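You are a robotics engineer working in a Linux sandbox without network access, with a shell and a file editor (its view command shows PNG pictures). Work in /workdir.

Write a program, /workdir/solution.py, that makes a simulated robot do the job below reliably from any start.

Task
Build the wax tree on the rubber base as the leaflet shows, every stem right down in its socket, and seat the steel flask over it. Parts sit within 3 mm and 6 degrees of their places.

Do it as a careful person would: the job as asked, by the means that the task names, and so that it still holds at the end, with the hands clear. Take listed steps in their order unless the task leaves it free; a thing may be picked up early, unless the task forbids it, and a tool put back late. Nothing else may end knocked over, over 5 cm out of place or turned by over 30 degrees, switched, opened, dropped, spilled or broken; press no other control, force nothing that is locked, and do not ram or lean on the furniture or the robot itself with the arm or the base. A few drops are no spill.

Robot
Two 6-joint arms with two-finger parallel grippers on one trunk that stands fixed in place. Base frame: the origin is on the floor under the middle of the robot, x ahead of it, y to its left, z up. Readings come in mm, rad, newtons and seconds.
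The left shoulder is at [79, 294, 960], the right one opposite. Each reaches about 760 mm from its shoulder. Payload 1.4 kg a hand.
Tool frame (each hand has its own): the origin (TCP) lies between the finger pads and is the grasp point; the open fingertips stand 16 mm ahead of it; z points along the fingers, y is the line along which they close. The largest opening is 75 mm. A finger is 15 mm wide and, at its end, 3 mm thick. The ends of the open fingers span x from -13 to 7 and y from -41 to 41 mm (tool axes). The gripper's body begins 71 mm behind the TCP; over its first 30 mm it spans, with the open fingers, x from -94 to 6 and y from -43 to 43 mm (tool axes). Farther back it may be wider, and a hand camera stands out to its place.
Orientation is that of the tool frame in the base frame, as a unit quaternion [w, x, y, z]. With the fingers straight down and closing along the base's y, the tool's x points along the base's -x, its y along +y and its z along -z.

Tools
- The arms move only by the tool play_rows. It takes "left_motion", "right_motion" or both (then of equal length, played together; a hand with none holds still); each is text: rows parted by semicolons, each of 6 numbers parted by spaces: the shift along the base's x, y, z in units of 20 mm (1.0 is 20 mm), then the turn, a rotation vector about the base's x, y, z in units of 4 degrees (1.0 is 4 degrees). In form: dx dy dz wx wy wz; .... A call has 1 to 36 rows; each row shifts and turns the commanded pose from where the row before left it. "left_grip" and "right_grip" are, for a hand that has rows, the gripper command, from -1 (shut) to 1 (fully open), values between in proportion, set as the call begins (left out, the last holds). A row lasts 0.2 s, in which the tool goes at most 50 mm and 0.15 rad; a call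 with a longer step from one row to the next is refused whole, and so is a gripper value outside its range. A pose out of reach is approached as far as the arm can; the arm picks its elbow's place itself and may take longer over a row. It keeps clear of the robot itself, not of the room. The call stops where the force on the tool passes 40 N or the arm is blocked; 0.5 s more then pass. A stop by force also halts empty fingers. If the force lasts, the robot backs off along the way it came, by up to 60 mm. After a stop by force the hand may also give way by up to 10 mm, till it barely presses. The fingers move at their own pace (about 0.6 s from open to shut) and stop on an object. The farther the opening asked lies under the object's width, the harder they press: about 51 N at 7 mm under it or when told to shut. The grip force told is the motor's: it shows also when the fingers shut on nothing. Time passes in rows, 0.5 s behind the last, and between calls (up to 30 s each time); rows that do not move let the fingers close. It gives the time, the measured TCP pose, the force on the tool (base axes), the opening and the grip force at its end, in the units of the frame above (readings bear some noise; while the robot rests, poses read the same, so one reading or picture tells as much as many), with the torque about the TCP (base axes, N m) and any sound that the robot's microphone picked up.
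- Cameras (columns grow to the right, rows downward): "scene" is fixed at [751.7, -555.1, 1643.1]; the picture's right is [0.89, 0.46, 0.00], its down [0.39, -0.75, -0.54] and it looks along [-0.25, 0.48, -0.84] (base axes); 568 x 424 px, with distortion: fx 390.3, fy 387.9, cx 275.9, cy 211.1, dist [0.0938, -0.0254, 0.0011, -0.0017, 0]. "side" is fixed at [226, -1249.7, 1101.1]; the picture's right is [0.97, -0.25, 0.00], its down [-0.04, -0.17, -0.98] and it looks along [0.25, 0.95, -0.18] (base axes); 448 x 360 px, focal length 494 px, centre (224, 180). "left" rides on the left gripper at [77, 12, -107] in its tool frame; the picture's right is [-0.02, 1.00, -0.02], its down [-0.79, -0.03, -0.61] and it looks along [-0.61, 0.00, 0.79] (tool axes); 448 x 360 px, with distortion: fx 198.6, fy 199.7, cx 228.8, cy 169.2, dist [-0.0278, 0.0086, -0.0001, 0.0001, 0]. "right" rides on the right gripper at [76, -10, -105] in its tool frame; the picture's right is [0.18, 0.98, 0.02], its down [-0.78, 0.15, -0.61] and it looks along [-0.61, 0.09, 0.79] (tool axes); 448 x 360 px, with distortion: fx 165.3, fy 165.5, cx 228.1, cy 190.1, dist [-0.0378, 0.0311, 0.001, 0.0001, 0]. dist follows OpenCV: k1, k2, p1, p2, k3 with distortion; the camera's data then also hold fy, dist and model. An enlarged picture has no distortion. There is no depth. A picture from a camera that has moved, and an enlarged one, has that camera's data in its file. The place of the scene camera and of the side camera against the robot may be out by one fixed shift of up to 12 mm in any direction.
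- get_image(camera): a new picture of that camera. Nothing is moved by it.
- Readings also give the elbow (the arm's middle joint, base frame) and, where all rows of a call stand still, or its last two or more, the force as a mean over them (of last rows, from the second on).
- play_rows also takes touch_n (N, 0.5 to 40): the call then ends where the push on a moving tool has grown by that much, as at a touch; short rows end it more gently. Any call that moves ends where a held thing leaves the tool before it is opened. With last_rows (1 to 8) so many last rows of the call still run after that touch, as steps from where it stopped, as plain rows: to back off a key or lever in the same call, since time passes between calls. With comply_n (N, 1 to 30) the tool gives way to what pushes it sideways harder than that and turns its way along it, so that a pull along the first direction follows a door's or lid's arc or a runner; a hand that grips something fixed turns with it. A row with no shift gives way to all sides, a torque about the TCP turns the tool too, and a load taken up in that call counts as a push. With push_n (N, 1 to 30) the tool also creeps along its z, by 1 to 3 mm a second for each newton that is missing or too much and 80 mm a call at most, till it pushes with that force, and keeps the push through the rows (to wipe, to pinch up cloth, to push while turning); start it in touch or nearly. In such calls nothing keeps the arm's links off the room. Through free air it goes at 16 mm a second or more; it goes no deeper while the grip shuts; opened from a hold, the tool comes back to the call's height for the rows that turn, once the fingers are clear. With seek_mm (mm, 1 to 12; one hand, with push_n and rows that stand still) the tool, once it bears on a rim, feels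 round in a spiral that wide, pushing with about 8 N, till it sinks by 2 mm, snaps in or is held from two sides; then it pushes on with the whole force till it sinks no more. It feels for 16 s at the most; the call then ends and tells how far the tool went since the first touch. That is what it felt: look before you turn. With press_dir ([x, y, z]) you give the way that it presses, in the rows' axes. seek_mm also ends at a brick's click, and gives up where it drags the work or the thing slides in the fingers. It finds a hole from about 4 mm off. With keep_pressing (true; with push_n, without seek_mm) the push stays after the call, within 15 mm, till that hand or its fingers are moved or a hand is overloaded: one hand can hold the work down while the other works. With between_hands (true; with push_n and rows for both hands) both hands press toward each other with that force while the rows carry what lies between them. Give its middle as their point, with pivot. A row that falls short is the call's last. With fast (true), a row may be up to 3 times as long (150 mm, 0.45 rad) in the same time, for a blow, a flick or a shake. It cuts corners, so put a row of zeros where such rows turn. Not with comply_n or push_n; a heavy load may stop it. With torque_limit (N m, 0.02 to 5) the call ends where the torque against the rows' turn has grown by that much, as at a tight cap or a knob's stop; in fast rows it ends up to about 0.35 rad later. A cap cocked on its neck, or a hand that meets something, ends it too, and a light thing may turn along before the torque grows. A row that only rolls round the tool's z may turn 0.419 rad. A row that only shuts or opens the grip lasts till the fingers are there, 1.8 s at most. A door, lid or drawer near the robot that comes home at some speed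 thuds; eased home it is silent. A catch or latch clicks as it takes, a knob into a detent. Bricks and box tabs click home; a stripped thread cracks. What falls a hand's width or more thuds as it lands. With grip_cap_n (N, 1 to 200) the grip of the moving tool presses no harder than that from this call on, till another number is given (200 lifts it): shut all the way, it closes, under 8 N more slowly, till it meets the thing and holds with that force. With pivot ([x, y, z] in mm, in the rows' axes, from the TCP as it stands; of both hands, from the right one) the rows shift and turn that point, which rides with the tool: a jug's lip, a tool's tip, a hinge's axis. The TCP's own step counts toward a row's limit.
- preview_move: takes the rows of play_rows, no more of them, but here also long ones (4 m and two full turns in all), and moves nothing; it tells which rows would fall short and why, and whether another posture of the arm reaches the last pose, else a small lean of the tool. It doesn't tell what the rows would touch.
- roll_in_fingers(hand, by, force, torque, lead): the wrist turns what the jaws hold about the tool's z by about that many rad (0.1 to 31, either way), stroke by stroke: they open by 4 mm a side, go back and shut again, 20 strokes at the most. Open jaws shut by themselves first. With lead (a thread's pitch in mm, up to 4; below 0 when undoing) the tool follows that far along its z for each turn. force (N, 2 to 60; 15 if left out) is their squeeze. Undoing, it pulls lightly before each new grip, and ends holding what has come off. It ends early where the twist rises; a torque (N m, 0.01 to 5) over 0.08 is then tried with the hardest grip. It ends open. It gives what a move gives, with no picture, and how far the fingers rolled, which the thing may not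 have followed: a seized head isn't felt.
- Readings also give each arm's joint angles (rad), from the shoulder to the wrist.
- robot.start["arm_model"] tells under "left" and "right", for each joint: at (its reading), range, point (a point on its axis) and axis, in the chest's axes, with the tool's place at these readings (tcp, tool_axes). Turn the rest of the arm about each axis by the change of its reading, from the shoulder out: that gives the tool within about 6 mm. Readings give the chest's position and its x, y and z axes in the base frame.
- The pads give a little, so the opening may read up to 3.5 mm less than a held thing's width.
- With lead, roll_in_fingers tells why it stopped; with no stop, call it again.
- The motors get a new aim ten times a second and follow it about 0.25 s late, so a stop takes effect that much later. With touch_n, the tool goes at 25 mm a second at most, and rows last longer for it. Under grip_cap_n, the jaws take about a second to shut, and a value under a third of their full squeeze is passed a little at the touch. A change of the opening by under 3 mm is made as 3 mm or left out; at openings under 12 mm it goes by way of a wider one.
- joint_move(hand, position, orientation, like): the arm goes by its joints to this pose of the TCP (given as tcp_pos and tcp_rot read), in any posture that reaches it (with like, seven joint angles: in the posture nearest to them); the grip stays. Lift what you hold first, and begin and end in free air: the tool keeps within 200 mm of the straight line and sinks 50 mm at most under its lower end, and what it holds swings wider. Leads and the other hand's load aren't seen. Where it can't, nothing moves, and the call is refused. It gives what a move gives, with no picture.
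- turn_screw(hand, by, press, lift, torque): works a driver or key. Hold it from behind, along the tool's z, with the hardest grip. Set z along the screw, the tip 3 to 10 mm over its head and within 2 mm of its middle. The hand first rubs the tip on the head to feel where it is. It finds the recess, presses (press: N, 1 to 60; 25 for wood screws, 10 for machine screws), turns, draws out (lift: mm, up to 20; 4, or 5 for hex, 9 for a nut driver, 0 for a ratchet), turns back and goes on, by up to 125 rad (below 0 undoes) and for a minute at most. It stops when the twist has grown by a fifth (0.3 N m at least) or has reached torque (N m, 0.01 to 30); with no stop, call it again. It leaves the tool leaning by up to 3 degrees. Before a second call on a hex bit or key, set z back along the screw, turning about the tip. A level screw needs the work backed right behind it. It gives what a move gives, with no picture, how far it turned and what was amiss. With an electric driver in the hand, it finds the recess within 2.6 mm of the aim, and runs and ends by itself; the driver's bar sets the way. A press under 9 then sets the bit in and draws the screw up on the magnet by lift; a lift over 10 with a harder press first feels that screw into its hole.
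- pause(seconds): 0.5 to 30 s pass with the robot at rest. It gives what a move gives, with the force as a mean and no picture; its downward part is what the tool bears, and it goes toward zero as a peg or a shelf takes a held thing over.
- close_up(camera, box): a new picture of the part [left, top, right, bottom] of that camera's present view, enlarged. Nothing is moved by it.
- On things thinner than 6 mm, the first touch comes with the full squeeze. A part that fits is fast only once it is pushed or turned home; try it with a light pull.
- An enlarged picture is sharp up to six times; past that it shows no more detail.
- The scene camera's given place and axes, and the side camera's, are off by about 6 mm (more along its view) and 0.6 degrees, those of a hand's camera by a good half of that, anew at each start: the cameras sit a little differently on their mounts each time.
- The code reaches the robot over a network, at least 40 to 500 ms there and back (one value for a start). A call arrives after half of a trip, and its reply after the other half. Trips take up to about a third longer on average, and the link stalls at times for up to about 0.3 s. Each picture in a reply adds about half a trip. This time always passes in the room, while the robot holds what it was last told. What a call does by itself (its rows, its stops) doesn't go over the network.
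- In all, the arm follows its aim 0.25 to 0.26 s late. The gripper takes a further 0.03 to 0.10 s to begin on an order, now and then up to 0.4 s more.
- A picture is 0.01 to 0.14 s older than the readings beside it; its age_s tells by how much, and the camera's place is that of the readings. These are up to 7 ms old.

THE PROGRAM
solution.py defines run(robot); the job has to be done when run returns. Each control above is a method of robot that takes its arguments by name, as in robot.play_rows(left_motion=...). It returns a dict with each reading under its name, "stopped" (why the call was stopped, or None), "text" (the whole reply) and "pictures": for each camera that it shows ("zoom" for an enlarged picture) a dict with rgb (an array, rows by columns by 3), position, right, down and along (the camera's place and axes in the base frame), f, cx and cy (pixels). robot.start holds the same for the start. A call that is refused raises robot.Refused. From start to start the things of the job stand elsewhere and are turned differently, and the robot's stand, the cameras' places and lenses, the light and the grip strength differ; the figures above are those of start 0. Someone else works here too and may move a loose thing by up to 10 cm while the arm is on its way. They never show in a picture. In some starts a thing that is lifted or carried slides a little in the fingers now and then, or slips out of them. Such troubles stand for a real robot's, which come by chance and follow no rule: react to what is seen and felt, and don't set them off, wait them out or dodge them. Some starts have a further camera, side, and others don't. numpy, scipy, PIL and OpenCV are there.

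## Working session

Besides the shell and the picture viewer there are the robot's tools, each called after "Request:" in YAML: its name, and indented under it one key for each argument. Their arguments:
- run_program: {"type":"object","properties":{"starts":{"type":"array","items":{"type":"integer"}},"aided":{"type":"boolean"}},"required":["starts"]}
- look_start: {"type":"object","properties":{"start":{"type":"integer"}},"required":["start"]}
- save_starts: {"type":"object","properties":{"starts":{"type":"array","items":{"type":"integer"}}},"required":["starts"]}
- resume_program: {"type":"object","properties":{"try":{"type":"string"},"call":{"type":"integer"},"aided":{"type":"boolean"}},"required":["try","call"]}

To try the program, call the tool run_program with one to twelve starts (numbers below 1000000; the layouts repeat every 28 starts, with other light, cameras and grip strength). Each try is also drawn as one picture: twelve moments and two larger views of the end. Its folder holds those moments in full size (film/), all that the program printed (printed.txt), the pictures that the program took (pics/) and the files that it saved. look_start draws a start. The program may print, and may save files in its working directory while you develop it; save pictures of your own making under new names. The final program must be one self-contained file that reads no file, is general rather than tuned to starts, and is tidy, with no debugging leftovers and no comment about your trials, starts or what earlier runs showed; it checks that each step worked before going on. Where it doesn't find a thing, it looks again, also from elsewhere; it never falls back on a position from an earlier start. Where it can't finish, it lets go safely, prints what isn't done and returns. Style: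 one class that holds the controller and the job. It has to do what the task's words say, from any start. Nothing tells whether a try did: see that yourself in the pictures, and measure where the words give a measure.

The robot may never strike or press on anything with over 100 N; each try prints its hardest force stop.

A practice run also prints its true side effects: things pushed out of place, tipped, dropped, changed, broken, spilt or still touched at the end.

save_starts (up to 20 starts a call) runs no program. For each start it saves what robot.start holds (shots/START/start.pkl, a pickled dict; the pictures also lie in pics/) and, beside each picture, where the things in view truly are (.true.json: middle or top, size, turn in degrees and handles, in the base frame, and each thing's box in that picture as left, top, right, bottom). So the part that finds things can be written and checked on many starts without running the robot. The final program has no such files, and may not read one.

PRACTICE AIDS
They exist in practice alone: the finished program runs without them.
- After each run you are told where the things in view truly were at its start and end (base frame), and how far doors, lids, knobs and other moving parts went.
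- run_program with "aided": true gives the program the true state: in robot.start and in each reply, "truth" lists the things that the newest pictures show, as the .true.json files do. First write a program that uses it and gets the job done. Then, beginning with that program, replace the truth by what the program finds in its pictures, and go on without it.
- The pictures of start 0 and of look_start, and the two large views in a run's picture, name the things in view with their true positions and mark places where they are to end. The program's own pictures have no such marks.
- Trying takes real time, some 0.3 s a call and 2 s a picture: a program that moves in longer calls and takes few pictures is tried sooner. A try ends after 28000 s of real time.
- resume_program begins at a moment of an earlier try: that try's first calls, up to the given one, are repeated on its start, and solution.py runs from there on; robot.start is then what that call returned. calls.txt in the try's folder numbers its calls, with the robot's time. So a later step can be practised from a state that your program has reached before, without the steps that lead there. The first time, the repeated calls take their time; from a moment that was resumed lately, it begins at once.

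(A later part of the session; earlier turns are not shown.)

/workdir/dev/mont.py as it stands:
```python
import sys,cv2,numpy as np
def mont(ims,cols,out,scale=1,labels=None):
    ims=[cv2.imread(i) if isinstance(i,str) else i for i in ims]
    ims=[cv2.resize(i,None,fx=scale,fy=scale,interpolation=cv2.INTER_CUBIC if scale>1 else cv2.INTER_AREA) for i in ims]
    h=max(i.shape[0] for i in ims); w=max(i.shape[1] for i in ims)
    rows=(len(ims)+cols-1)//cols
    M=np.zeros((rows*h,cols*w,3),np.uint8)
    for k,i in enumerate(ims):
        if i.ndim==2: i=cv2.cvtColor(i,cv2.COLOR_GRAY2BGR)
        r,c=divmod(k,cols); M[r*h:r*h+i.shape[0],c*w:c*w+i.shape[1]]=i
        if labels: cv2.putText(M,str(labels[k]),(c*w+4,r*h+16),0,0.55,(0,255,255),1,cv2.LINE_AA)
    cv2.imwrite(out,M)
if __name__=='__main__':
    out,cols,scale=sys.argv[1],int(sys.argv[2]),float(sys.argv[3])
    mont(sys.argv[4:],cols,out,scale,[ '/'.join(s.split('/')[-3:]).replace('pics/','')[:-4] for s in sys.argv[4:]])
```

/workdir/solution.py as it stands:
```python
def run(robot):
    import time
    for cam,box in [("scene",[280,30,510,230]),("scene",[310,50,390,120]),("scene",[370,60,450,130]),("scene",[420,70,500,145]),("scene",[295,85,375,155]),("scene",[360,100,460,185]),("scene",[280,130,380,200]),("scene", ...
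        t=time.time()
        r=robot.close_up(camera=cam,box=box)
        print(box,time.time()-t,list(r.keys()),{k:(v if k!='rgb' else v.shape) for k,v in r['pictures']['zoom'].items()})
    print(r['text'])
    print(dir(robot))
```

View /workdir/v/a.png

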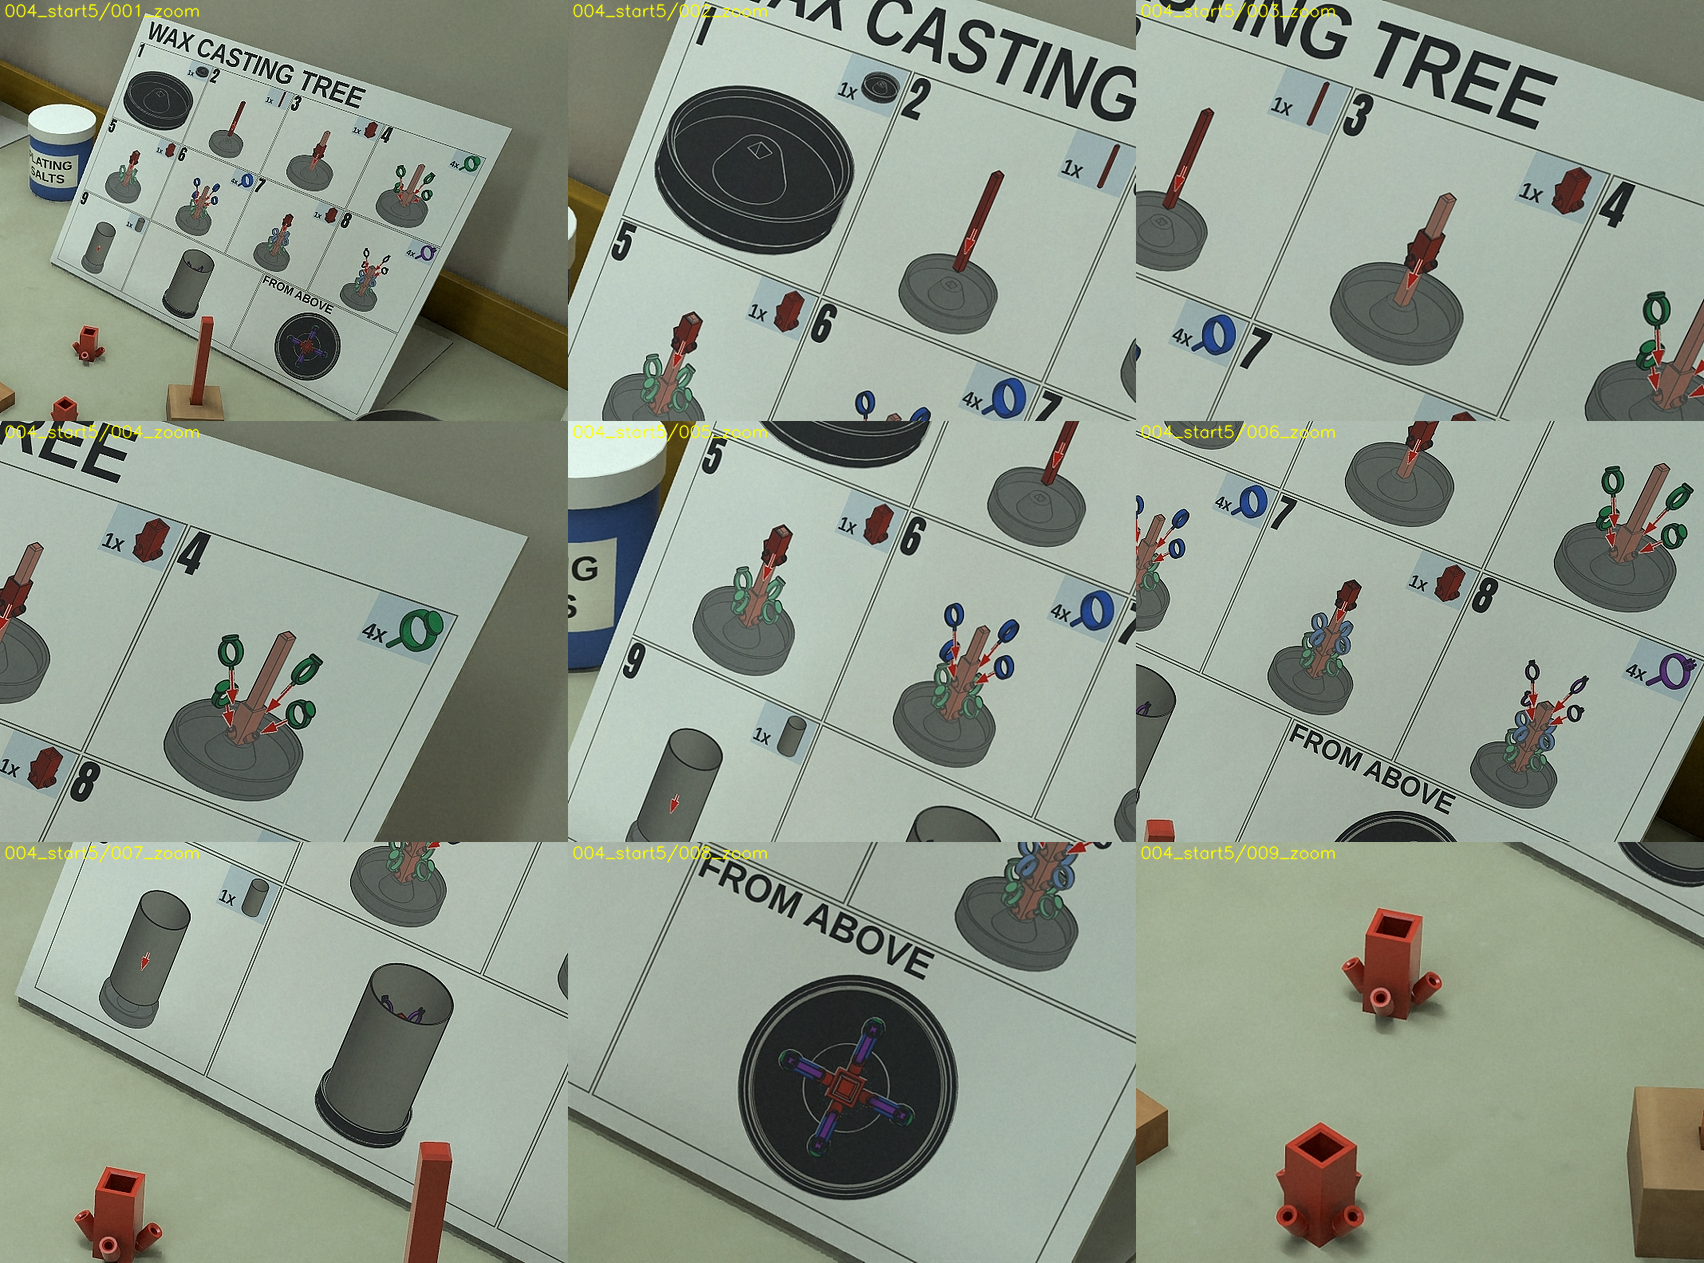

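View /workdir/v/b.png

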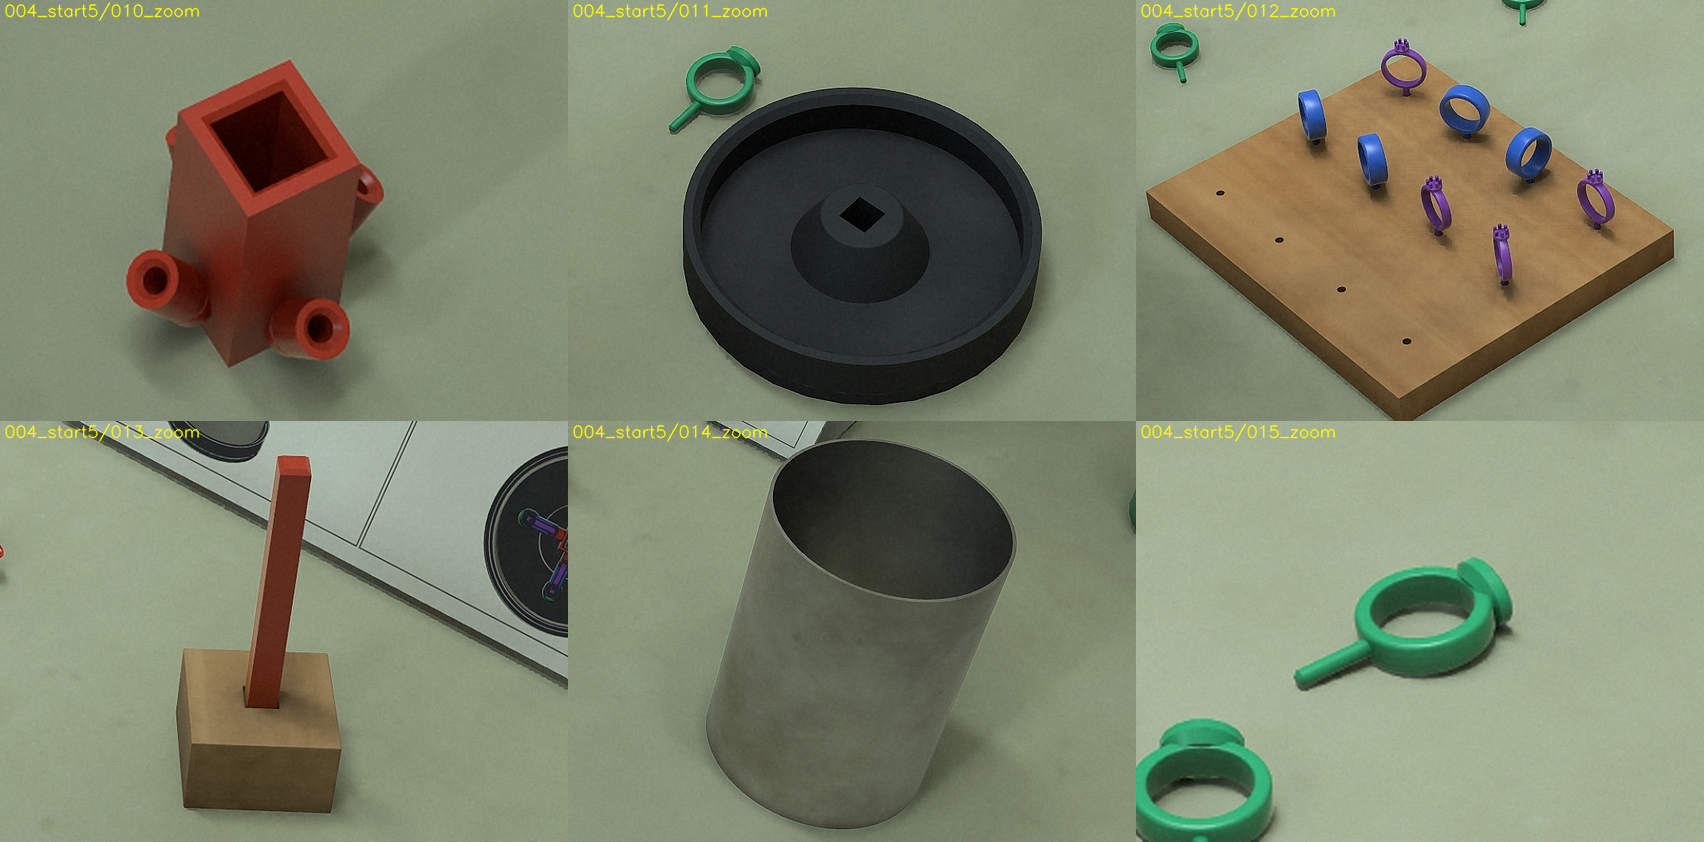

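```bash
cd /workdir; cat > dev/stats.py <<'E'
import json,glob,pickle,numpy as np
def things(s):
    out={}
    for f in glob.glob(f'/workdir/shots/{s}/pics/*.true.json'):
        for t in json.load(open(f))['things']:
            out[(t['name'],tuple(t['centre']))]=t
    return list(out.values())
if __name__=='__main__':
  for s in list(range(30)):
    T=things(s); d=pickle.load(open(f'shots/{s}/start.pkl','rb'))
    def dd(c): return int(np.hypot(c[0]-60,c[1]-300)),int(np.hypot(c[0]-60,c[1]+300))
    o=f'{s:2d} '
    for n in ['rubber','square','wax sprue hub','signet','steel']:
        L=[t for t in T if t['name'].startswith(n)]
        if n in('rubber','square','steel'): o+=n[:3]+' '+' '.join(f"{[int(x) for x in t['centre']]}{dd(t['centre'])}" for t in L)+' '
        else: o+=n[:3]+str(sorted(min(dd(t['centre'])) for t in L))+' '
    L=[min(dd(t['centre'])) for t in T if t['name'][:4] in('wide','soli')]
    o+=f'rack {len(L)} {min(L)}-{max(L)} '+('side' if 'side' in d['pictures'] else '')
    print(o.replace(', ',','))
  print(set((t['name'],tuple(t['size'])) for s in range(40) for t in things(s)))
  for s in range(0,40):
    d=pickle.load(open(f'shots/{s}/start.pkl','rb'));P=d['pictures']
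    print(s,P['scene']['position'].astype(int),int(P['scene']['f']),*[(P[h]['position']-d[h+'_tcp_pos']).astype(int).tolist()+[int(P[h]['f'])] for h in('left','right')], (P['side']['position'].astype(int).tolist(),int(P['side']['f'])) if 'side' in P else '',P['scene'].get('model'),P['left'].get('model')) if s<14 else None
  print([s for s in range(40) if 'side' not in pickle.load(open(f'shots/{s}/start.pkl','rb'))['pictures']])
  print(set((c,p.get('model'),p['rgb'].shape) for s in range(40) for c,p in pickle.load(open(f'shots/{s}/start.pkl','rb'))['pictures'].items()))
E
python3 dev/stats.py
```

```text
 0 rub [625,-48,752](663,618) squ [709,-141,809](784,668) wax[457,573,642] sig[356,494,515,527] ste  rack 7 412-501 side
 1 rub [414,-59,752](504,428) squ [543,-147,809](658,506) wax[223,302,581] sig[263,293,314,341] ste  rack 7 411-479 side
 2 rub [491,-58,755](560,494) squ [620,-249,813](784,562) wax[446,448,659] sig[337,416,536,657] ste  rack 7 443-514 side
 3 rub [406,30,745](438,478) squ [607,24,803](612,635) wax[379,403,460] sig[522,532,547,559] ste  rack 7 308-411 side
 4 rub [440,-81,745](538,438) squ [482,-170,802](631,441) wax[321,346,522] sig[256,337,385,499] ste  rack 7 375-439 side
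 5 rub [522,-224,755](698,468) squ [709,-117,813](771,674) wax[418,585,675] sig[377,480,548,594] ste  rack 7 436-532 side
 6 rub [499,33,747](513,551) squ [460,-134,804](590,433) wax[357,384,421] sig[530,578,592,601] ste  rack 7 366-435 side
 7 rub [545,-57,753](602,542) squ [378,-163,810](561,346) wax[273,334,370] sig[304,352,431,528] ste  rack 7 436-495 side
 8 rub [401,-113,753](535,388) squ [441,-312,811](720,381) wax[237,445,528] sig[276,394,411,559] ste  rack 7 473-562 side
 9 rub [409,69,755](418,507) squ [593,-131,812](685,559) wax[280,323,536] sig[328,352,583,616] ste  rack 7 374-430 side
10 rub [414,42,753](438,492) squ [563,-114,810](651,536) wax[313,326,686] sig[360,391,579,633] ste  rack 7 471-535 side
11 rub [410,46,750](432,492) squ [416,-173,808](592,377) wax[241,425,487] sig[185,327,554,581] ste  rack 7 309-394 side
12 rub [507,-103,759](601,488) squ [647,-180,816](758,599) wax[362,465,496] sig[513,609,726,756] ste  rack 7 540-610 side
13 rub [335,-91,753](478,345) squ [504,-250,810](706,446) wax[192,264,434] sig[272,332,381,477] ste  rack 7 439-546 side
14 rub [418,10,745](460,473) squ [561,-162,802](681,519) wax[243,404,485] sig[255,300,506,551] ste  rack 7 389-463 side
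15 rub [465,-195,741](639,418) squ [323,-315,799](668,263) wax[249,271,340] sig[298,325,341,488] ste  rack 7 404-498 side
16 rub [471,42,741](485,534) squ [570,-167,799](691,527) wax[348,439,545] sig[296,346,366,604] ste  rack 7 457-534 side
17 rub [601,-151,759](704,561) squ [533,-290,817](756,473) wax[376,407,472] sig[462,600,666,674] ste  rack 7 486-566 side
18 rub [499,-88,745](585,487) squ [614,-119,803](694,582) wax[342,448,589] sig[468,506,638,680] ste  rack 7 443-508 side
19 rub [416,64,746](427,509) squ [615,-127,804](700,581) wax[312,398,489] sig[307,539,539,619] ste  rack 7 364-443 side
20 rub [406,52,750](425,493) squ [597,-95,807](666,574) wax[336,415,472] sig[190,344,491,538] ste  rack 7 314-382 side
21 rub [473,59,743](478,547) squ [476,-87,801](568,467) wax[264,344,420] sig[286,378,419,488] ste  rack 7 255-327 side
22 rub [537,75,752](527,606) squ [596,-150,810](699,556) wax[394,396,462] sig[305,385,401,468] ste  rack 7 439-524 side
23 rub [426,-1,749](473,472) squ [467,-95,806](567,455) wax[361,375,581] sig[346,366,555,565] ste  rack 7 428-487 side
24 rub [698,8,759](701,708) squ [755,-217,817](866,699) wax[456,570,592] sig[392,450,574,636] ste  rack 7 476-591 side
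25 rub [592,-81,759](654,575) squ [716,-130,817](784,677) wax[477,510,730] sig[245,560,581,640] ste  rack 7 406-545 side
26 rub [442,-29,742](504,468) squ [462,-168,799](616,423) wax[300,335,419] sig[267,329,555,559] ste  rack 7 365-444 side
27 rub [471,-173,760](626,430) squ [525,-373,817](818,470) wax[307,346,413] sig[322,346,447,582] ste  rack 7 458-550 side
28 rub [566,-9,748](592,583) squ [650,-102,806](713,622) wax[411,508,589] sig[301,445,461,475] ste  rack 7 347-434 side
29 rub [414,-59,754](504,428) squ [543,-147,811](658,506) wax[223,302,581] sig[263,293,314,341] ste  rack 7 411-479 side
{('wide band pattern', (22.0, 8.0, 35.0)), ('solitaire pattern', (21.0, 6.0, 36.0)), ('square wax sprue', (10.0, 10.0, 121.0)), ('signet ring pattern', (23.0, 11.0, 38.0)), ('rubber sprue base', (112.0, 112.0, 22.0)), ('wax sprue hub', (36.0, 36.0, 34.0))}
0 [ 751 -555 1643] 390 [-78, 12, 108, 198] [-75, -10, 106, 165] ([226, -1249, 1101], 494) radial radial
1 [ 278  559 1601] 591 [-85, 0, 108, 181] [-82, -4, 106, 162] ([-24, -674, 1182], 422) radial radial
2 [ 313  640 1608] 486 [-88, 10, 112, 180] [-86, -4, 111, 210] ([247, -870, 1065], 482) radial radial
3 [ 528 -619 1458] 579 [-82, 12, 111, 163] [-87, -4, 106, 170] ([-268, 1087, 1276], 494) radial radial
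4 [ 631 -964 1507] 574 [-86, 10, 112, 216] [-79, -5, 108, 185] ([186, -768, 1064], 494) radial radial
5 [ 201 -666 1409] 464 [-81, 6, 112, 184] [-79, -11, 107, 169] ([481, -1202, 1279], 494) radial radial
6 [ 772 -477 1594] 475 [-85, 1, 107, 188] [-84, -6, 110, 197] ([-172, -1023, 1325], 494) radial radial
7 [ 781 -523 1474] 431 [-81, 10, 109, 188] [-86, -7, 108, 208] ([172, -789, 1111], 417) radial radial
8 [ 286  885 1699] 574 [-82, 10, 110, 195] [-80, -6, 108, 208] ([51, 717, 1121], 494) radial radial
9 [ 707 -489 1474] 502 [-84, 0, 110, 197] [-83, -5, 108, 160] ([46, -668, 1161], 494) radial radial
10 [ 625 -576 1498] 475 [-82, 7, 112, 157] [-83, -5, 107, 187] ([73, 1068, 1186], 494) radial radial
11 [ 711 -403 1574] 424 [-84, 4, 107, 182] [-85, -7, 106, 156] ([97, -755, 1233], 454) radial radial
12 [ 345  651 1573] 574 [-82, 1, 111, 183] [-85, -2, 107, 182] ([172, -901, 1232], 426) radial radial
13 [ 256 -823 1328] 530 [-85, 12, 107, 159] [-80, -10, 110, 198] ([-5, 1360, 1492], 494) radial radial
[]
{('right', 'radial', (360, 448, 3)), ('left', 'radial', (360, 448, 3)), ('side', None, (360, 448, 3)), ('scene', 'radial', (424, 568, 3))}
```

View /workdir/runs/004_start5/film.png

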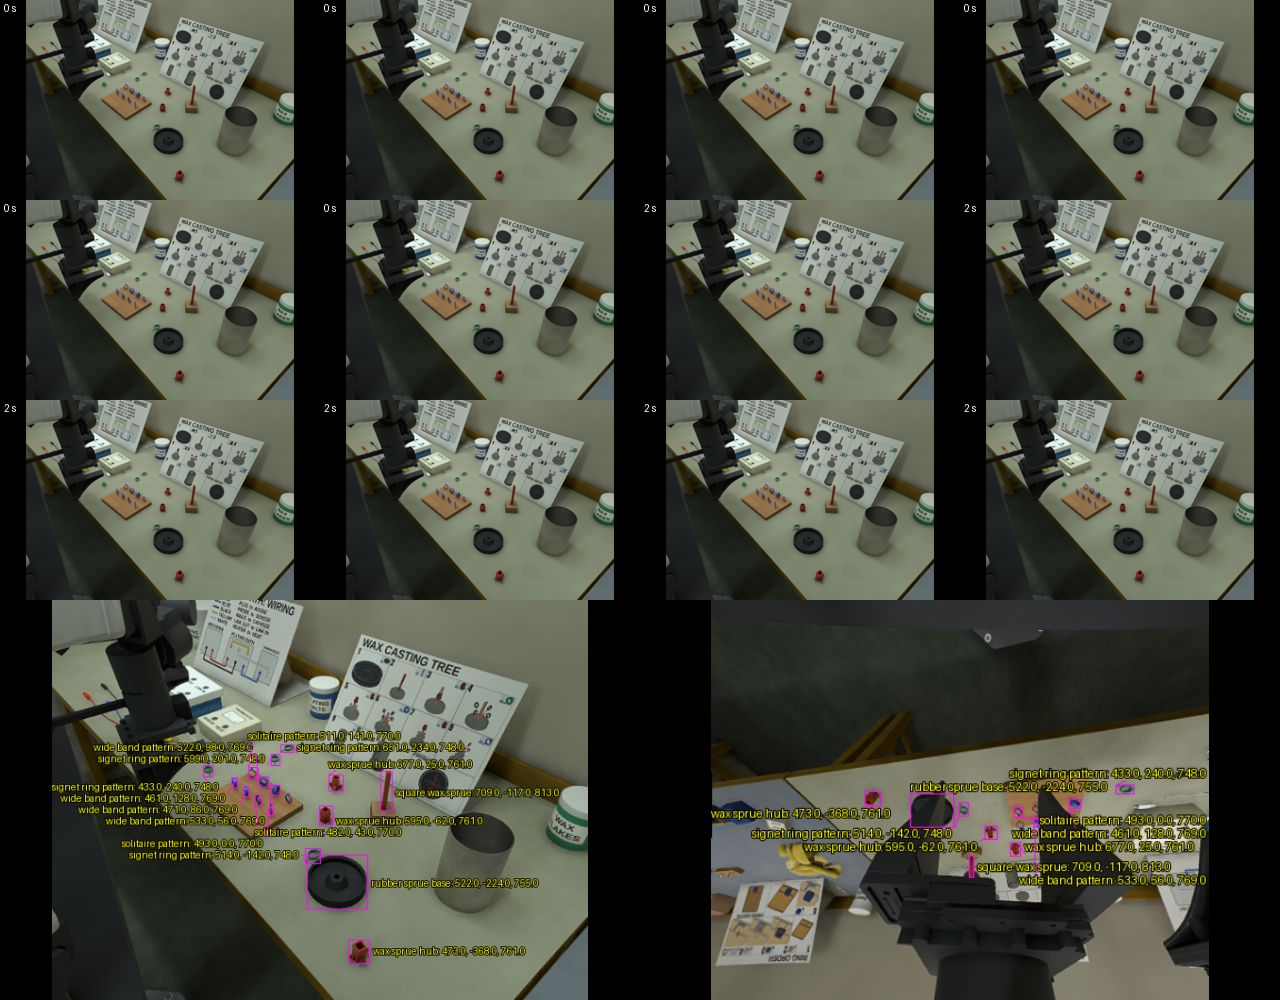

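```bash
cd /workdir; cat > solution.py <<'E'
import numpy as np, time
from scipy.spatial.transform import Rotation as Rot
def quat(R):
    q=Rot.from_matrix(R).as_quat(); return [float(q[3]),float(q[0]),float(q[1]),float(q[2])]
def proj(p,X):
    d=np.array(X)-p['position']; z=d@p['along']
    return p['cx']+p['f']*(d@p['right'])/z,p['cy']+p['f']*(d@p['down'])/z,z
def run(robot):
    S=robot.start
    def show(tag,r,h='right'):
        print(tag,r['clock'],r[h+'_tcp_pos'],r[h+'_tcp_rot'],r[h+'_ft_force'],r[h+'_joint angles'],r[h+'_gripper_width'],r['stopped'],list(r['pictures']))
    def zoom(cam,X,half):
        u,v,z=proj(S['pictures'][cam],X); h=half*S['pictures'][cam]['f']/z
        return robot.close_up(camera=cam,box=[int(u-h),int(v-h),int(u+h),int(v+h)])
    D=np.diag([-1.,1,-1])
    t=time.time()
    r=robot.play_rows(right_motion="0 0 0 0 0 0"); print(time.time()-t); print(r['text']); print([k for k in r])
    P=[420,-150,930]
    sp=S['pictures']['side']['position']; az=np.arctan2(P[1]-sp[1],P[0]-sp[0])
    for a,g in [(az-np.pi/2,-1),(az,-1),(az,1)]:
        t=time.time()
        r=robot.joint_move(hand='right',position=P,orientation=quat(Rot.from_rotvec([0,0,a]).as_matrix()@D)); show('jm',r); print(time.time()-t)
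        r=robot.play_rows(right_motion="0 0 0 0 0 0",right_grip=g); show('g',r)
        zoom('side',np.array(r['right_tcp_pos'])+[0,0,70],130)
        zoom('side',np.array(r['right_tcp_pos'])+[0,0,15],45)
        robot.get_image(camera='right')
    r=robot.joint_move(hand='right',position=P,orientation=quat(D)); show('jm',r)
    for i in range(3):
        r=robot.play_rows(right_motion="0 0 0 0 0 0"); show('0',r)
    for ax in range(3):
      for s in [1]*8+[-1]*10:
        v=[0]*6; v[ax]=s*0.05
        t=time.time()
        r=robot.play_rows(right_motion=' '.join(map(str,v))); show(f'{ax} {s} {time.time()-t:.2f}',r)
    r=robot.preview_move(right_motion="30 0 0 0 0 0"); print(r['text'])
E
```

```text
(no output)
```

Request:
run_program:
  starts: [4]

```text
start 4: the program ran to its end; ended at 63 s after 75 calls; force stops 0; side effects: none; picture: runs/005_start4/film.png
truly, at the start (base frame, mm): rubber sprue base middle [440.0, -81.0, 745.0], turned -176.0 degrees; square wax sprue middle [482.0, -170.0, 802.0], turned -159.0 degrees; wax sprue hub middle [259.0, -48.0, 751.0], turned 62.0 degrees; signet ring pattern middle [237.0, 115.0, 737.0], turned 141.0 degrees; signet ring pattern middle [337.0, -107.0, 737.0], turned -14.0 degrees; signet ring pattern middle [552.0, 211.0, 737.0], turned -136.0 degrees; signet ring pattern middle [347.0, -43.0, 737.0], turned -94.0 degrees; wax sprue hub middle [395.0, -212.0, 751.0], turned 150.0 degrees; wide band pattern middle [445.0, 87.0, 758.0], turned -11.0 degrees; wide band pattern middle [418.0, 186.0, 758.0], turned -170.0 degrees; wide band pattern middle [457.0, 130.0, 758.0], turned -107.0 degrees; wide band pattern middle [480.0, 214.0, 758.0], turned 33.0 degrees; wax sprue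 hub middle [532.0, 75.0, 751.0], turned 179.0 degrees; solitaire pattern middle [395.0, 101.0, 759.0], turned 158.0 degrees; solitaire pattern middle [407.0, 143.0, 759.0], turned 136.0 degrees; solitaire pattern middle [469.0, 172.0, 759.0], turned -101.0 degrees
truly, at the end (base frame, mm): rubber sprue base middle [440.0, -81.0, 745.0], turned -176.0 degrees; square wax sprue middle [482.0, -170.0, 802.0], turned -159.0 degrees; wax sprue hub middle [259.0, -48.0, 751.0], turned 62.0 degrees; signet ring pattern middle [237.0, 115.0, 737.0], turned 141.0 degrees; signet ring pattern middle [337.0, -107.0, 737.0], turned -14.0 degrees; signet ring pattern middle [552.0, 211.0, 737.0], turned -136.0 degrees; signet ring pattern middle [347.0, -43.0, 737.0], turned -94.0 degrees; wax sprue hub middle [395.0, -212.0, 751.0], turned 150.0 degrees; wide band pattern middle [445.0, 87.0, 758.0], turned -11.0 degrees; wide band pattern middle [418.0, 186.0, 758.0], turned -170.0 degrees; wide band pattern middle [457.0, 130.0, 758.0], turned -107.0 degrees; wide band pattern middle [480.0, 214.0, 758.0], turned 33.0 degrees; wax sprue hub middle [532.0, 75.0, 751.0], turned 179.0 degrees; solitaire pattern middle [395.0, 101.0, 759.0], turned 158.0 degrees; solitaire pattern middle [407.0, 143.0, 759.0], turned 136.0 degrees; solitaire pattern middle [469.0, 172.0, 759.0], turned -101.0 degrees
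0, 1.178, 1.332, 1.571, 0.36] 74.5 None []
2 1 0.42 49.1 [416.6, -150.8, 926.2] [-0.01, 0.002, 1.0, -0.003] [-0.7, 0.3, -1.5] [0.356, 0.651, 0.0, 1.178, 1.333, 1.571, 0.36] 74.5 None []
2 1 0.72 50.0 [415.9, -150.8, 926.7] [-0.01, 0.002, 1.0, -0.003] [-0.1, 0.2, -0.7] [0.356, 0.649, 0.0, 1.176, 1.335, 1.571, 0.36] 74.5 None []
2 1 0.45 50.9 [415.8, -150.8, 927.1] [-0.01, 0.002, 1.0, -0.003] [-0.6, -0.2, -0.1] [0.356, 0.651, 0.0, 1.175, 1.339, 1.571, 0.36] 74.5 None []
2 1 0.42 51.8 [416.0, -151.1, 927.6] [-0.01, 0.002, 1.0, -0.003] [-0.2, 0.9, -0.2] [0.356, 0.651, 0.0, 1.173, 1.34, 1.571, 0.36] 74.5 None []
2 1 0.41 52.6 [416.2, -150.8, 929.8] [-0.01, 0.002, 1.0, -0.003] [0.0, 0.4, -1.1] [0.356, 0.651, 0.0, 1.166, 1.347, 1.571, 0.36] 74.5 None []
2 1 0.43 53.5 [416.5, -150.9, 931.1] [-0.01, 0.002, 1.0, -0.003] [-1.3, 0.3, -1.5] [0.356, 0.651, 0.0, 1.159, 1.353, 1.571, 0.36] 74.5 None []
2 -1 0.43 54.4 [416.7, -150.8, 931.0] [-0.009, 0.002, 1.0, -0.003] [-0.8, -0.8, -0.4] [0.356, 0.651, 0.0, 1.159, 1.351, 1.571, 0.36] 74.5 None []
2 -1 0.67 55.3 [416.8, -150.8, 930.9] [-0.009, 0.002, 1.0, -0.003] [1.7, 1.9, 0.9] [0.356, 0.649, 0.0, 1.159, 1.349, 1.571, 0.36] 74.5 None []
2 -1 0.41 56.2 [417.0, -150.7, 930.8] [-0.008, 0.002, 1.0, -0.003] [2.0, 1.5, 1.0] [0.356, 0.651, 0.0, 1.161, 1.349, 1.571, 0.36] 74.5 None []
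2 -1 0.42 57.1 [417.8, -150.5, 930.7] [-0.007, 0.002, 1.0, -0.003] [1.8, 0.6, 0.1] [0.356, 0.651, 0.0, 1.161, 1.346, 1.571, 0.36] 74.5 None []
2 -1 0.41 58.0 [417.3, -150.4, 929.6] [-0.007, 0.002, 1.0, -0.003] [2.7, 1.9, 1.4] [0.356, 0.649, 0.0, 1.166, 1.34, 1.571, 0.36] 74.5 None []
2 -1 0.40 58.9 [417.3, -150.4, 929.5] [-0.007, 0.002, 1.0, -0.003] [2.5, 1.6, 0.6] [0.356, 0.649, 0.0, 1.166, 1.342, 1.571, 0.36] 74.5 None []
2 -1 0.46 59.8 [416.9, -150.6, 927.6] [-0.008, 0.002, 1.0, -0.003] [2.0, 0.2, 0.4] [0.356, 0.649, 0.0, 1.173, 1.335, 1.571, 0.36] 74.5 None []
2 -1 0.76 60.7 [417.5, -150.5, 927.2] [-0.007, 0.002, 1.0, -0.003] [1.8, 1.9, -0.2] [0.356, 0.649, 0.0, 1.175, 1.332, 1.571, 0.36] 74.5 None []
2 -1 0.46 61.5 [416.9, -150.5, 925.9] [-0.008, 0.002, 1.0, -0.003] [1.2, 1.7, 0.8] [0.356, 0.649, 0.0, 1.182, 1.328, 1.571, 0.36] 74.5 None []
2 -1 0.46 62.4 [417.4, -150.6, 925.3] [-0.007, 0.002, 1.0, -0.003] [2.6, 1.4, 0.0] [0.356, 0.649, 0.0, 1.183, 1.323, 1.571, 0.36] 74.5 None []
right hand would fall short: row 1 (row 1: joint 4 at its end (1 is at the shoulder); short by 545.0 mm and 0.0 rad; no clear posture reaches the last pose from here)
```

```bash
cd /workdir; head -30 runs/005_start4/printed.txt | cut -c1-400; sed -n 31,70p runs/005_start4/printed.txt | cut -d']' -f1,4 ;  python3 dev/mont.py v/a.png 3 1.2 $(ls runs/005_start4/pics/*.png | tail -9)
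```

```text
0.40882086753845215
clock: 0.8
left_tcp_pos: [316.6, 532.5, 951.9]
left_tcp_rot: [0.001, -0.002, 1.0, 0.007]
left_ft_force: [-0.4, -0.6, 0.3]
left_mean force: [0.37, -0.23, 0.0]
left_wrist_torque: [-0.01, -0.02, 0.02]
left_gripper_width: 75.1
left_gripper_force: 0.1
left_joint angles: [-0.654, 0.412, 0.0, 1.436, 1.283, 1.581, -0.651]
left_elbow: [160.1, 377.0, 1202.0]
right_tcp_pos: [309.9, -119.8, 951.7]
right_tcp_rot: [-0.001, -0.003, 1.0, 0.004]
right_ft_force: [-0.4, 0.6, -0.3]
right_mean force: [0.18, 0.09, -0.24]
right_wrist_torque: [0.03, 0.01, 0.01]
right_gripper_width: 75.1
right_gripper_force: 0.1
right_joint angles: [0.546, 0.279, 0.0, 1.618, 1.241, 1.562, 0.539]
right_elbow: [138.8, -252.2, 1214.0]
right joints allow a turn about the tool's z of: [1.571, -2.793]
chest position: [0.1, 0.1, 959.8]
chest axes: [[1.0, 0.0, 0.0], [0.0, 1.0, 0.0], [0.0, 0.0, 1.0]]
['stopped', 'text', 'clock', 'left_tcp_pos', 'left_tcp_rot', 'left_ft_force', 'left_mean force', 'left_wrist_torque', 'left_gripper_width', 'left_gripper_force', 'left_joint angles', 'left_elbow', 'right_tcp_pos', 'right_tcp_rot', 'right_ft_force', 'right_mean force', 'right_wrist_torque', 'right_gripper_width', 'right_gripper_force', 'right_joint angles', 'right_elbow', "right joints allow a turn
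jm 1.9 [417.8, -148.7, 932.8] [0.002, 0.172, 0.985, 0.004] [-3.1, -1.6, -0.8] [0.326, 0.593, 0.0, 1.241, 1.299, 1.566, 0.674] 75.1 None []
0.5921709537506104
g 3.2 [419.1, -150.3, 932.1] [0.003, 0.176, 0.984, 0.004] [-2.3, -0.6, 0.3] [0.323, 0.595, 0.0, 1.241, 1.297, 1.567, 0.677] 0.0 None []
jm 5.5 [420.5, -150.5, 932.0] [0.002, -0.564, 0.826, 0.0] [-1.7, -0.7, 0.4] [0.468, 0.599, 0.0, 1.236, 1.304, 1.571, -0.731] 0.0 None []
0.7768185138702393
g 6.4 [420.4, -150.2, 931.9] [0.002, -0.565, 0.825, 0.0] [0.9, 0.3, 0.9] [0.469, 0.599, 0.0, 1.236, 1.304, 1.571, -0.731] 0.0 None []
jm 8.2 [420.4, -150.2, 931.9] [0.469, 0.599, 0.0, 1.236, 1.304, 1.571, -0.731
0.49264049530029297
g 9.4 [421.2, -150.3, 931.8] [0.468, 0.597, 0.0, 1.237, 1.299, 1.569, -0.735
jm 11.6 [418.3, -149.2, 931.8] [0.36, 0.635, 0.0, 1.178, 1.325, 1.569, 0.349
0 12.5 [418.3, -149.3, 931.9] [0.36, 0.634, 0.0, 1.178, 1.325, 1.571, 0.351
0 13.4 [418.3, -149.3, 931.9] [0.36, 0.634, 0.0, 1.178, 1.325, 1.571, 0.351
0 14.2 [418.3, -149.3, 931.9] [0.36, 0.634, 0.0, 1.178, 1.325, 1.571, 0.351
0 1 0.42 15.1 [419.5, -149.0, 931.8] [0.36, 0.641, 0.0, 1.169, 1.328, 1.571, 0.351
0 1 0.44 16.0 [420.5, -149.0, 931.8] [0.358, 0.646, 0.0, 1.161, 1.332, 1.571, 0.349
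0 1 0.42 16.9 [421.3, -148.9, 931.3] [0.358, 0.651, 0.0, 1.154, 1.333, 1.571, 0.349
0 1 0.74 17.8 [422.5, -149.0, 932.1] [0.356, 0.654, 0.0, 1.143, 1.34, 1.571, 0.349
0 1 0.41 18.7 [423.6, -148.6, 931.8] [0.356, 0.66, 0.0, 1.136, 1.342, 1.571, 0.349
0 1 0.41 19.6 [424.5, -148.1, 931.8] [0.356, 0.665, 0.0, 1.129, 1.344, 1.571, 0.349
0 1 0.40 20.5 [424.5, -148.1, 931.8] [0.356, 0.665, 0.0, 1.129, 1.344, 1.571, 0.349
0 1 0.44 21.4 [426.2, -148.9, 931.8] [0.353, 0.672, 0.0, 1.117, 1.349, 1.571, 0.349
0 -1 0.50 22.3 [426.3, -149.0, 931.9] [0.353, 0.672, 0.0, 1.117, 1.349, 1.571, 0.349
0 -1 0.75 23.2 [426.3, -148.7, 931.9] [0.353, 0.67, 0.0, 1.119, 1.347, 1.571, 0.349
0 -1 0.48 24.1 [426.0, -148.8, 931.6] [0.353, 0.67, 0.0, 1.121, 1.347, 1.571, 0.349
0 -1 0.46 24.9 [425.9, -148.8, 931.6] [0.353, 0.67, 0.0, 1.121, 1.347, 1.571, 0.349
0 -1 0.49 25.8 [424.0, -149.3, 929.0] [0.354, 0.67, 0.0, 1.133, 1.346, 1.571, 0.349
0 -1 0.50 26.7 [421.7, -150.2, 926.7] [0.354, 0.67, 0.0, 1.143, 1.342, 1.571, 0.349
0 -1 0.47 27.6 [421.4, -149.7, 926.4] [0.354, 0.668, 0.0, 1.147, 1.34, 1.571, 0.349
0 -1 0.78 28.5 [420.3, -150.1, 926.9] [0.356, 0.665, 0.0, 1.152, 1.34, 1.571, 0.349
0 -1 0.46 29.4 [419.2, -150.5, 926.4] [0.356, 0.66, 0.0, 1.162, 1.337, 1.571, 0.351
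0 -1 0.46 30.3 [418.1, -150.3, 926.9] [0.356, 0.654, 0.0, 1.169, 1.335, 1.571, 0.351
1 1 0.52 31.3 [417.3, -149.9, 925.9] [0.358, 0.654, 0.0, 1.173, 1.333, 1.571, 0.353
1 1 0.50 32.2 [417.3, -149.7, 926.0] [0.358, 0.654, 0.0, 1.171, 1.333, 1.571, 0.356
1 1 0.44 33.0 [417.3, -149.6, 926.0] [0.358, 0.654, 0.0, 1.171, 1.333, 1.571, 0.356
1 1 0.70 33.9 [416.8, -148.4, 925.9] [0.361, 0.654, 0.0, 1.171, 1.333, 1.571, 0.36
1 1 0.43 34.8 [416.5, -147.2, 926.2] [0.365, 0.654, 0.0, 1.171, 1.333, 1.569, 0.361
1 1 0.45 35.7 [416.5, -146.2, 926.3] [0.367, 0.654, 0.0, 1.169, 1.333, 1.569, 0.363
1 1 0.43 36.6 [416.7, -145.2, 926.8] [0.368, 0.656, 0.0, 1.168, 1.333, 1.569, 0.367
1 1 0.42 37.5 [416.4, -144.4, 926.8] [0.37, 0.654, 0.0, 1.168, 1.333, 1.569, 0.368
1 -1 0.40 38.4 [416.5, -144.6, 926.8] [0.37, 0.654, 0.0, 1.168, 1.333, 1.569, 0.368
1 -1 0.69 39.3 [416.7, -145.1, 926.8] [0.368, 0.654, 0.0, 1.168, 1.333, 1.569, 0.368
1 -1 0.40 40.2 [416.8, -145.3, 926.8] [0.368, 0.654, 0.0, 1.168, 1.333, 1.569, 0.367
1 -1 0.41 41.1 [417.1, -145.9, 927.0] [0.367, 0.654, 0.0, 1.168, 1.333, 1.569, 0.367
1 -1 0.39 42.0 [417.2, -146.2, 927.0] [0.367, 0.654, 0.0, 1.168, 1.333, 1.571, 0.367
1 -1 0.41 42.9 [417.2, -146.4, 926.9] [0.365, 0.654, 0.0, 1.168, 1.333, 1.571, 0.367
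1 -1 0.43 43.7 [417.6, -147.6, 926.6] [0.363, 0.654, 0.0, 1.169, 1.332, 1.571, 0.365
```

View /workdir/v/a.png

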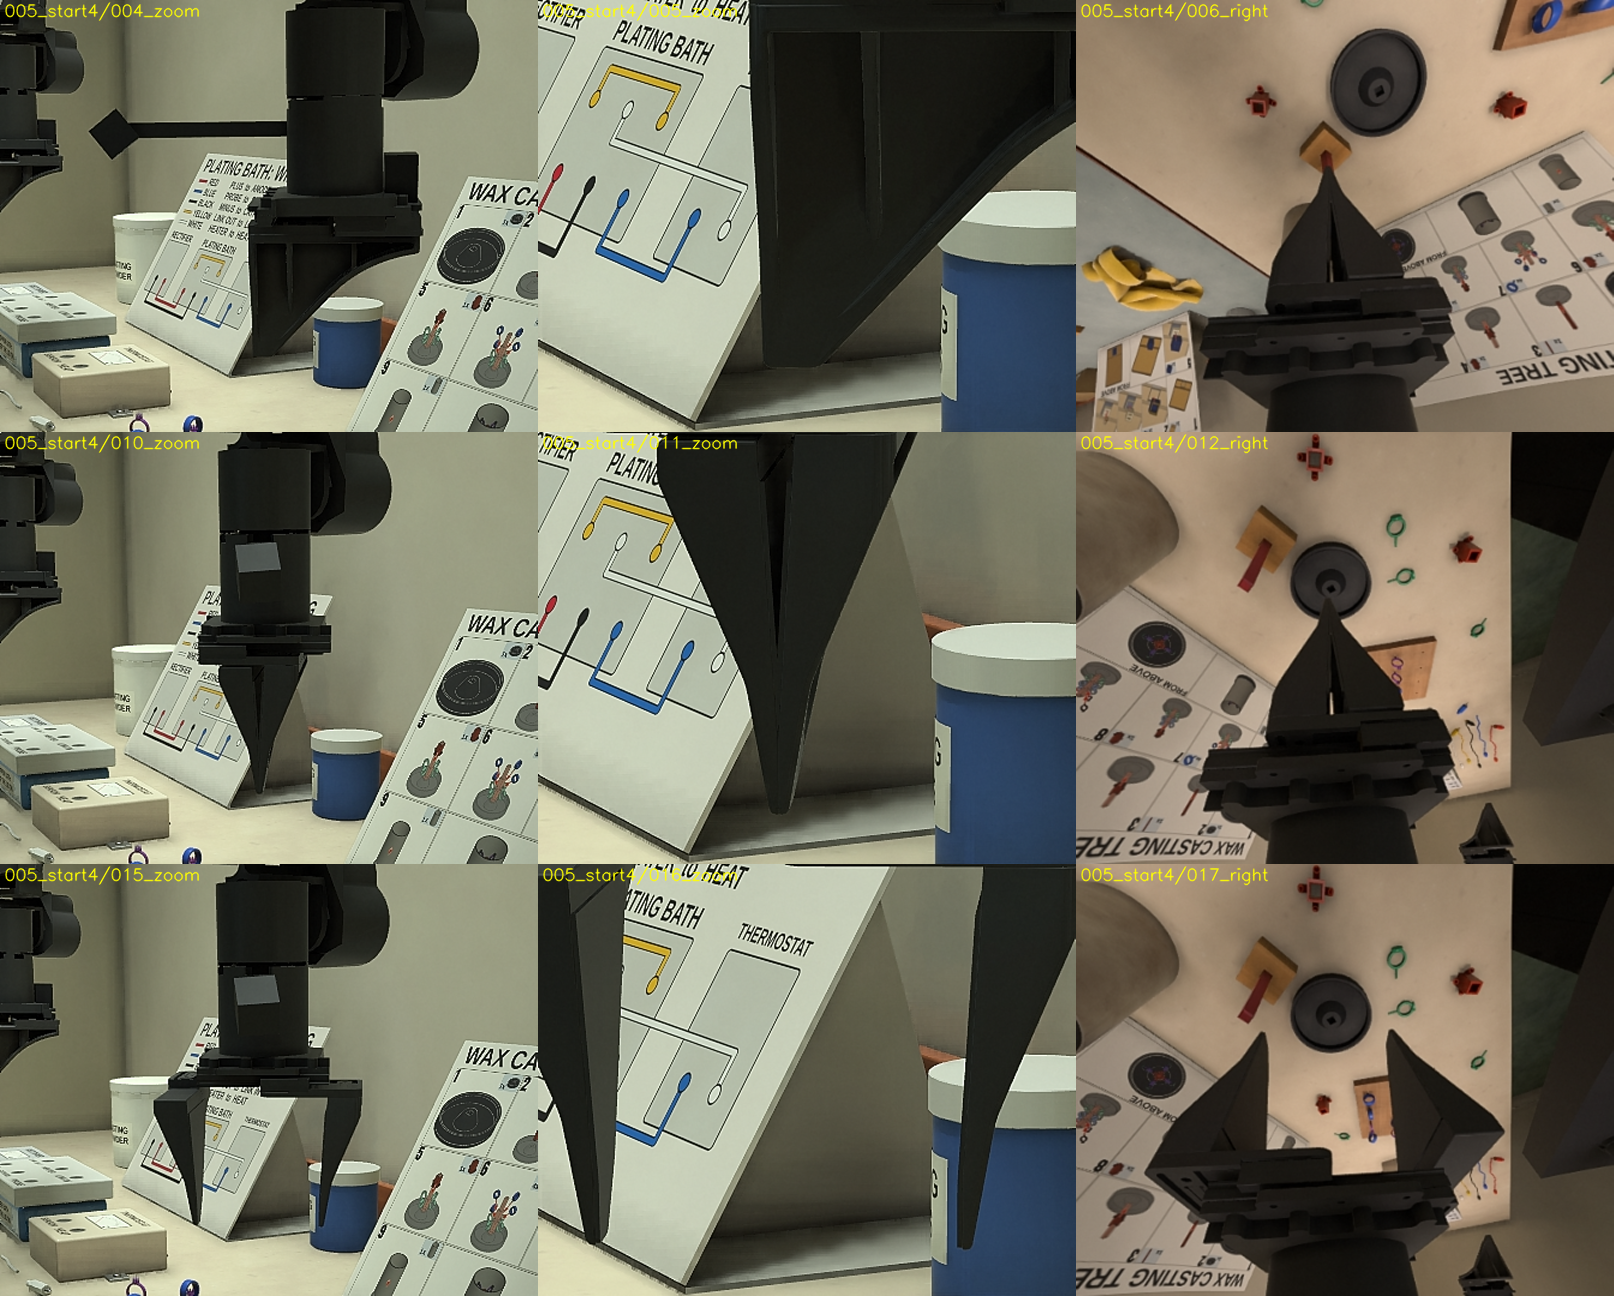

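```bash
cd /workdir
cat > dev/kin.py <<'E'
import numpy as np, time, pickle
from scipy.spatial.transform import Rotation as Rot
def rotv(v): return Rot.from_rotvec(v).as_matrix()
def logr(R): return Rot.from_matrix(R).as_rotvec()
def pose(R=np.eye(3),p=(0,0,0)):
    T=np.eye(4);T[:3,:3]=R;T[:3,3]=p;return T
def inv(T): return pose(T[:3,:3].T,-T[:3,:3].T@T[:3,3])
def quat(R):
    q=Rot.from_matrix(R).as_quat(); return [float(q[3]),float(q[0]),float(q[1]),float(q[2])]
def unquat(q): return Rot.from_quat([q[1],q[2],q[3],q[0]]).as_matrix()
IDX=[0,1,3,4,5,6]
DOWN=np.diag([-1.,1,-1])
def Rz(a): return rotv([0,0,a])
def Ry(a): return rotv([0,a,0])
def Rx(a): return rotv([a,0,0])
class Kin:
    def __init__(s,start,h):
        m=start['arm_model'][h]; c=np.array([0,0,960.])
        s.at=np.array(m['at'])[IDX]; s.rng=np.array(m['range'])[IDX]
        s.pt=np.array(m['point'])[IDX]+c; s.ax=np.array(m['axis'])[IDX]; s.ax/=np.linalg.norm(s.ax,axis=1)[:,None]
        s.T0=pose(Rot.from_matrix(np.array(m['tool_axes']).T).as_matrix(),np.array(m['tcp'])+c)
    def fk(s,q,jac=False):
        T=np.eye(4);A=[];P=[]
        for i in range(6):
            A.append(T[:3,:3]@s.ax[i]);P.append(T[:3,:3]@s.pt[i]+T[:3,3])
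            R=rotv(s.ax[i]*(q[i]-s.at[i])); T=T@pose(R,s.pt[i]-R@s.pt[i])
        T=T@s.T0
        if not jac: return T
        A=np.array(A);P=np.array(P); s.P=P; s.A=A
        return T,np.vstack([np.cross(A,T[:3,3]-P).T,A.T])
    def ik(s,T,q=None):
        q=np.array(s.at if q is None else q,float)
        for _ in range(60):
            F,J=s.fk(q,True); e=np.r_[T[:3,3]-F[:3,3],200*logr(T[:3,:3]@F[:3,:3].T)]; J[3:]*=200
            if np.abs(e).max()<1e-3: break
            d=np.linalg.solve(J.T@J+4*np.eye(6),J.T@e); q=np.clip(q+d*min(1,.4/np.abs(d).max()),s.rng[:,0],s.rng[:,1])
        return q,np.linalg.norm(e)
def proj(p,X):
    d=np.array(X)-p['position']; z=d@p['along']
    return p['cx']+p['f']*(d@p['right'])/z,p['cy']+p.get('fy',p['f'])*(d@p['down'])/z,z
def read(r,h): return pose(unquat(r[h+'_tcp_rot']),r[h+'_tcp_pos'])
def rowtxt(A,B): return ' '.join('%.5f'%x for x in np.r_[(B[:3,3]-A[:3,3])/20,np.degrees(logr(B[:3,:3]@A[:3,:3].T))/4])
E
cat > dev/e1.py <<'E'
def run(robot):
    S=robot.start; h='right'; K=Kin(S,h); log=[]
    def jm(T):
        r=robot.joint_move(hand=h,position=T[:3,3].tolist(),orientation=quat(T[:3,:3])); log.append(('jm',T,r)); return r
    def go(A,B,n=1,tag='mv',**k):
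        w=logr(B[:3,:3]@A[:3,:3].T); M=pose(rotv(w/n)@A[:3,:3],A[:3,3]+(B[:3,3]-A[:3,3])/n)
        r=robot.play_rows(**{h+'_motion':';'.join([rowtxt(A,M)]*n)},**k); log.append((tag,B,r)); return r
    rng=np.random.default_rng(0)
    T=pose(Rz(.4)@Ry(-.8)@DOWN,[470,-130,930]); jm(T)
    q,_=K.ik(T); T=K.fk(q)
    for j in range(6):
        for s in [1]*14+[-1]*20:
            q[j]+=s*0.0015; N=K.fk(q); go(T,N,tag=f'j{j}'); T=N
    for i in range(40):
        N=T.copy(); N[0,3]+=0.2; go(T,N,tag='x'); T=N
    for i in range(60):
        q,_=K.ik(T,q); q=q+rng.normal(0,0.012,6); N=K.fk(q); go(T,N,n=1+2*(i>=30),tag='rnd'); T=N
        if i%5==0: go(T,T,tag='still')
    b=[t for t in S['truth'] if 'base' in t['name']][0] if isinstance(S['truth'],list) else None
    print(b)
    c=np.array(b['centre'])
    T=pose(DOWN,c+[0,54,80]); jm(T); go(T,T,**{h+'_grip':0.0})
    robot.get_image(camera=h)
    N=pose(DOWN,c+[0,54,18]); go(T,N,6); T=N
    r=go(T,T,5,**{h+'_grip':-1},grip_cap_n=20); print(r['right_gripper_width'])
    robot.get_image(camera=h); robot.get_image(camera='side')
    N=pose(Rz(.3)@DOWN,c+[-30,74,22]); r=go(T,N,10); T=N; print(r['right_ft_force'],r['right_tcp_pos'])
    r=go(T,T,3,**{h+'_grip':0})
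    N=T.copy(); N[2,3]+=80; go(T,N,4)
    pickle.dump(({k:v for k,v in S.items() if k!='pictures'},log),open('log.pkl','wb'))
E
cat dev/kin.py dev/e1.py > solution.py
```

```text
(no output)
```

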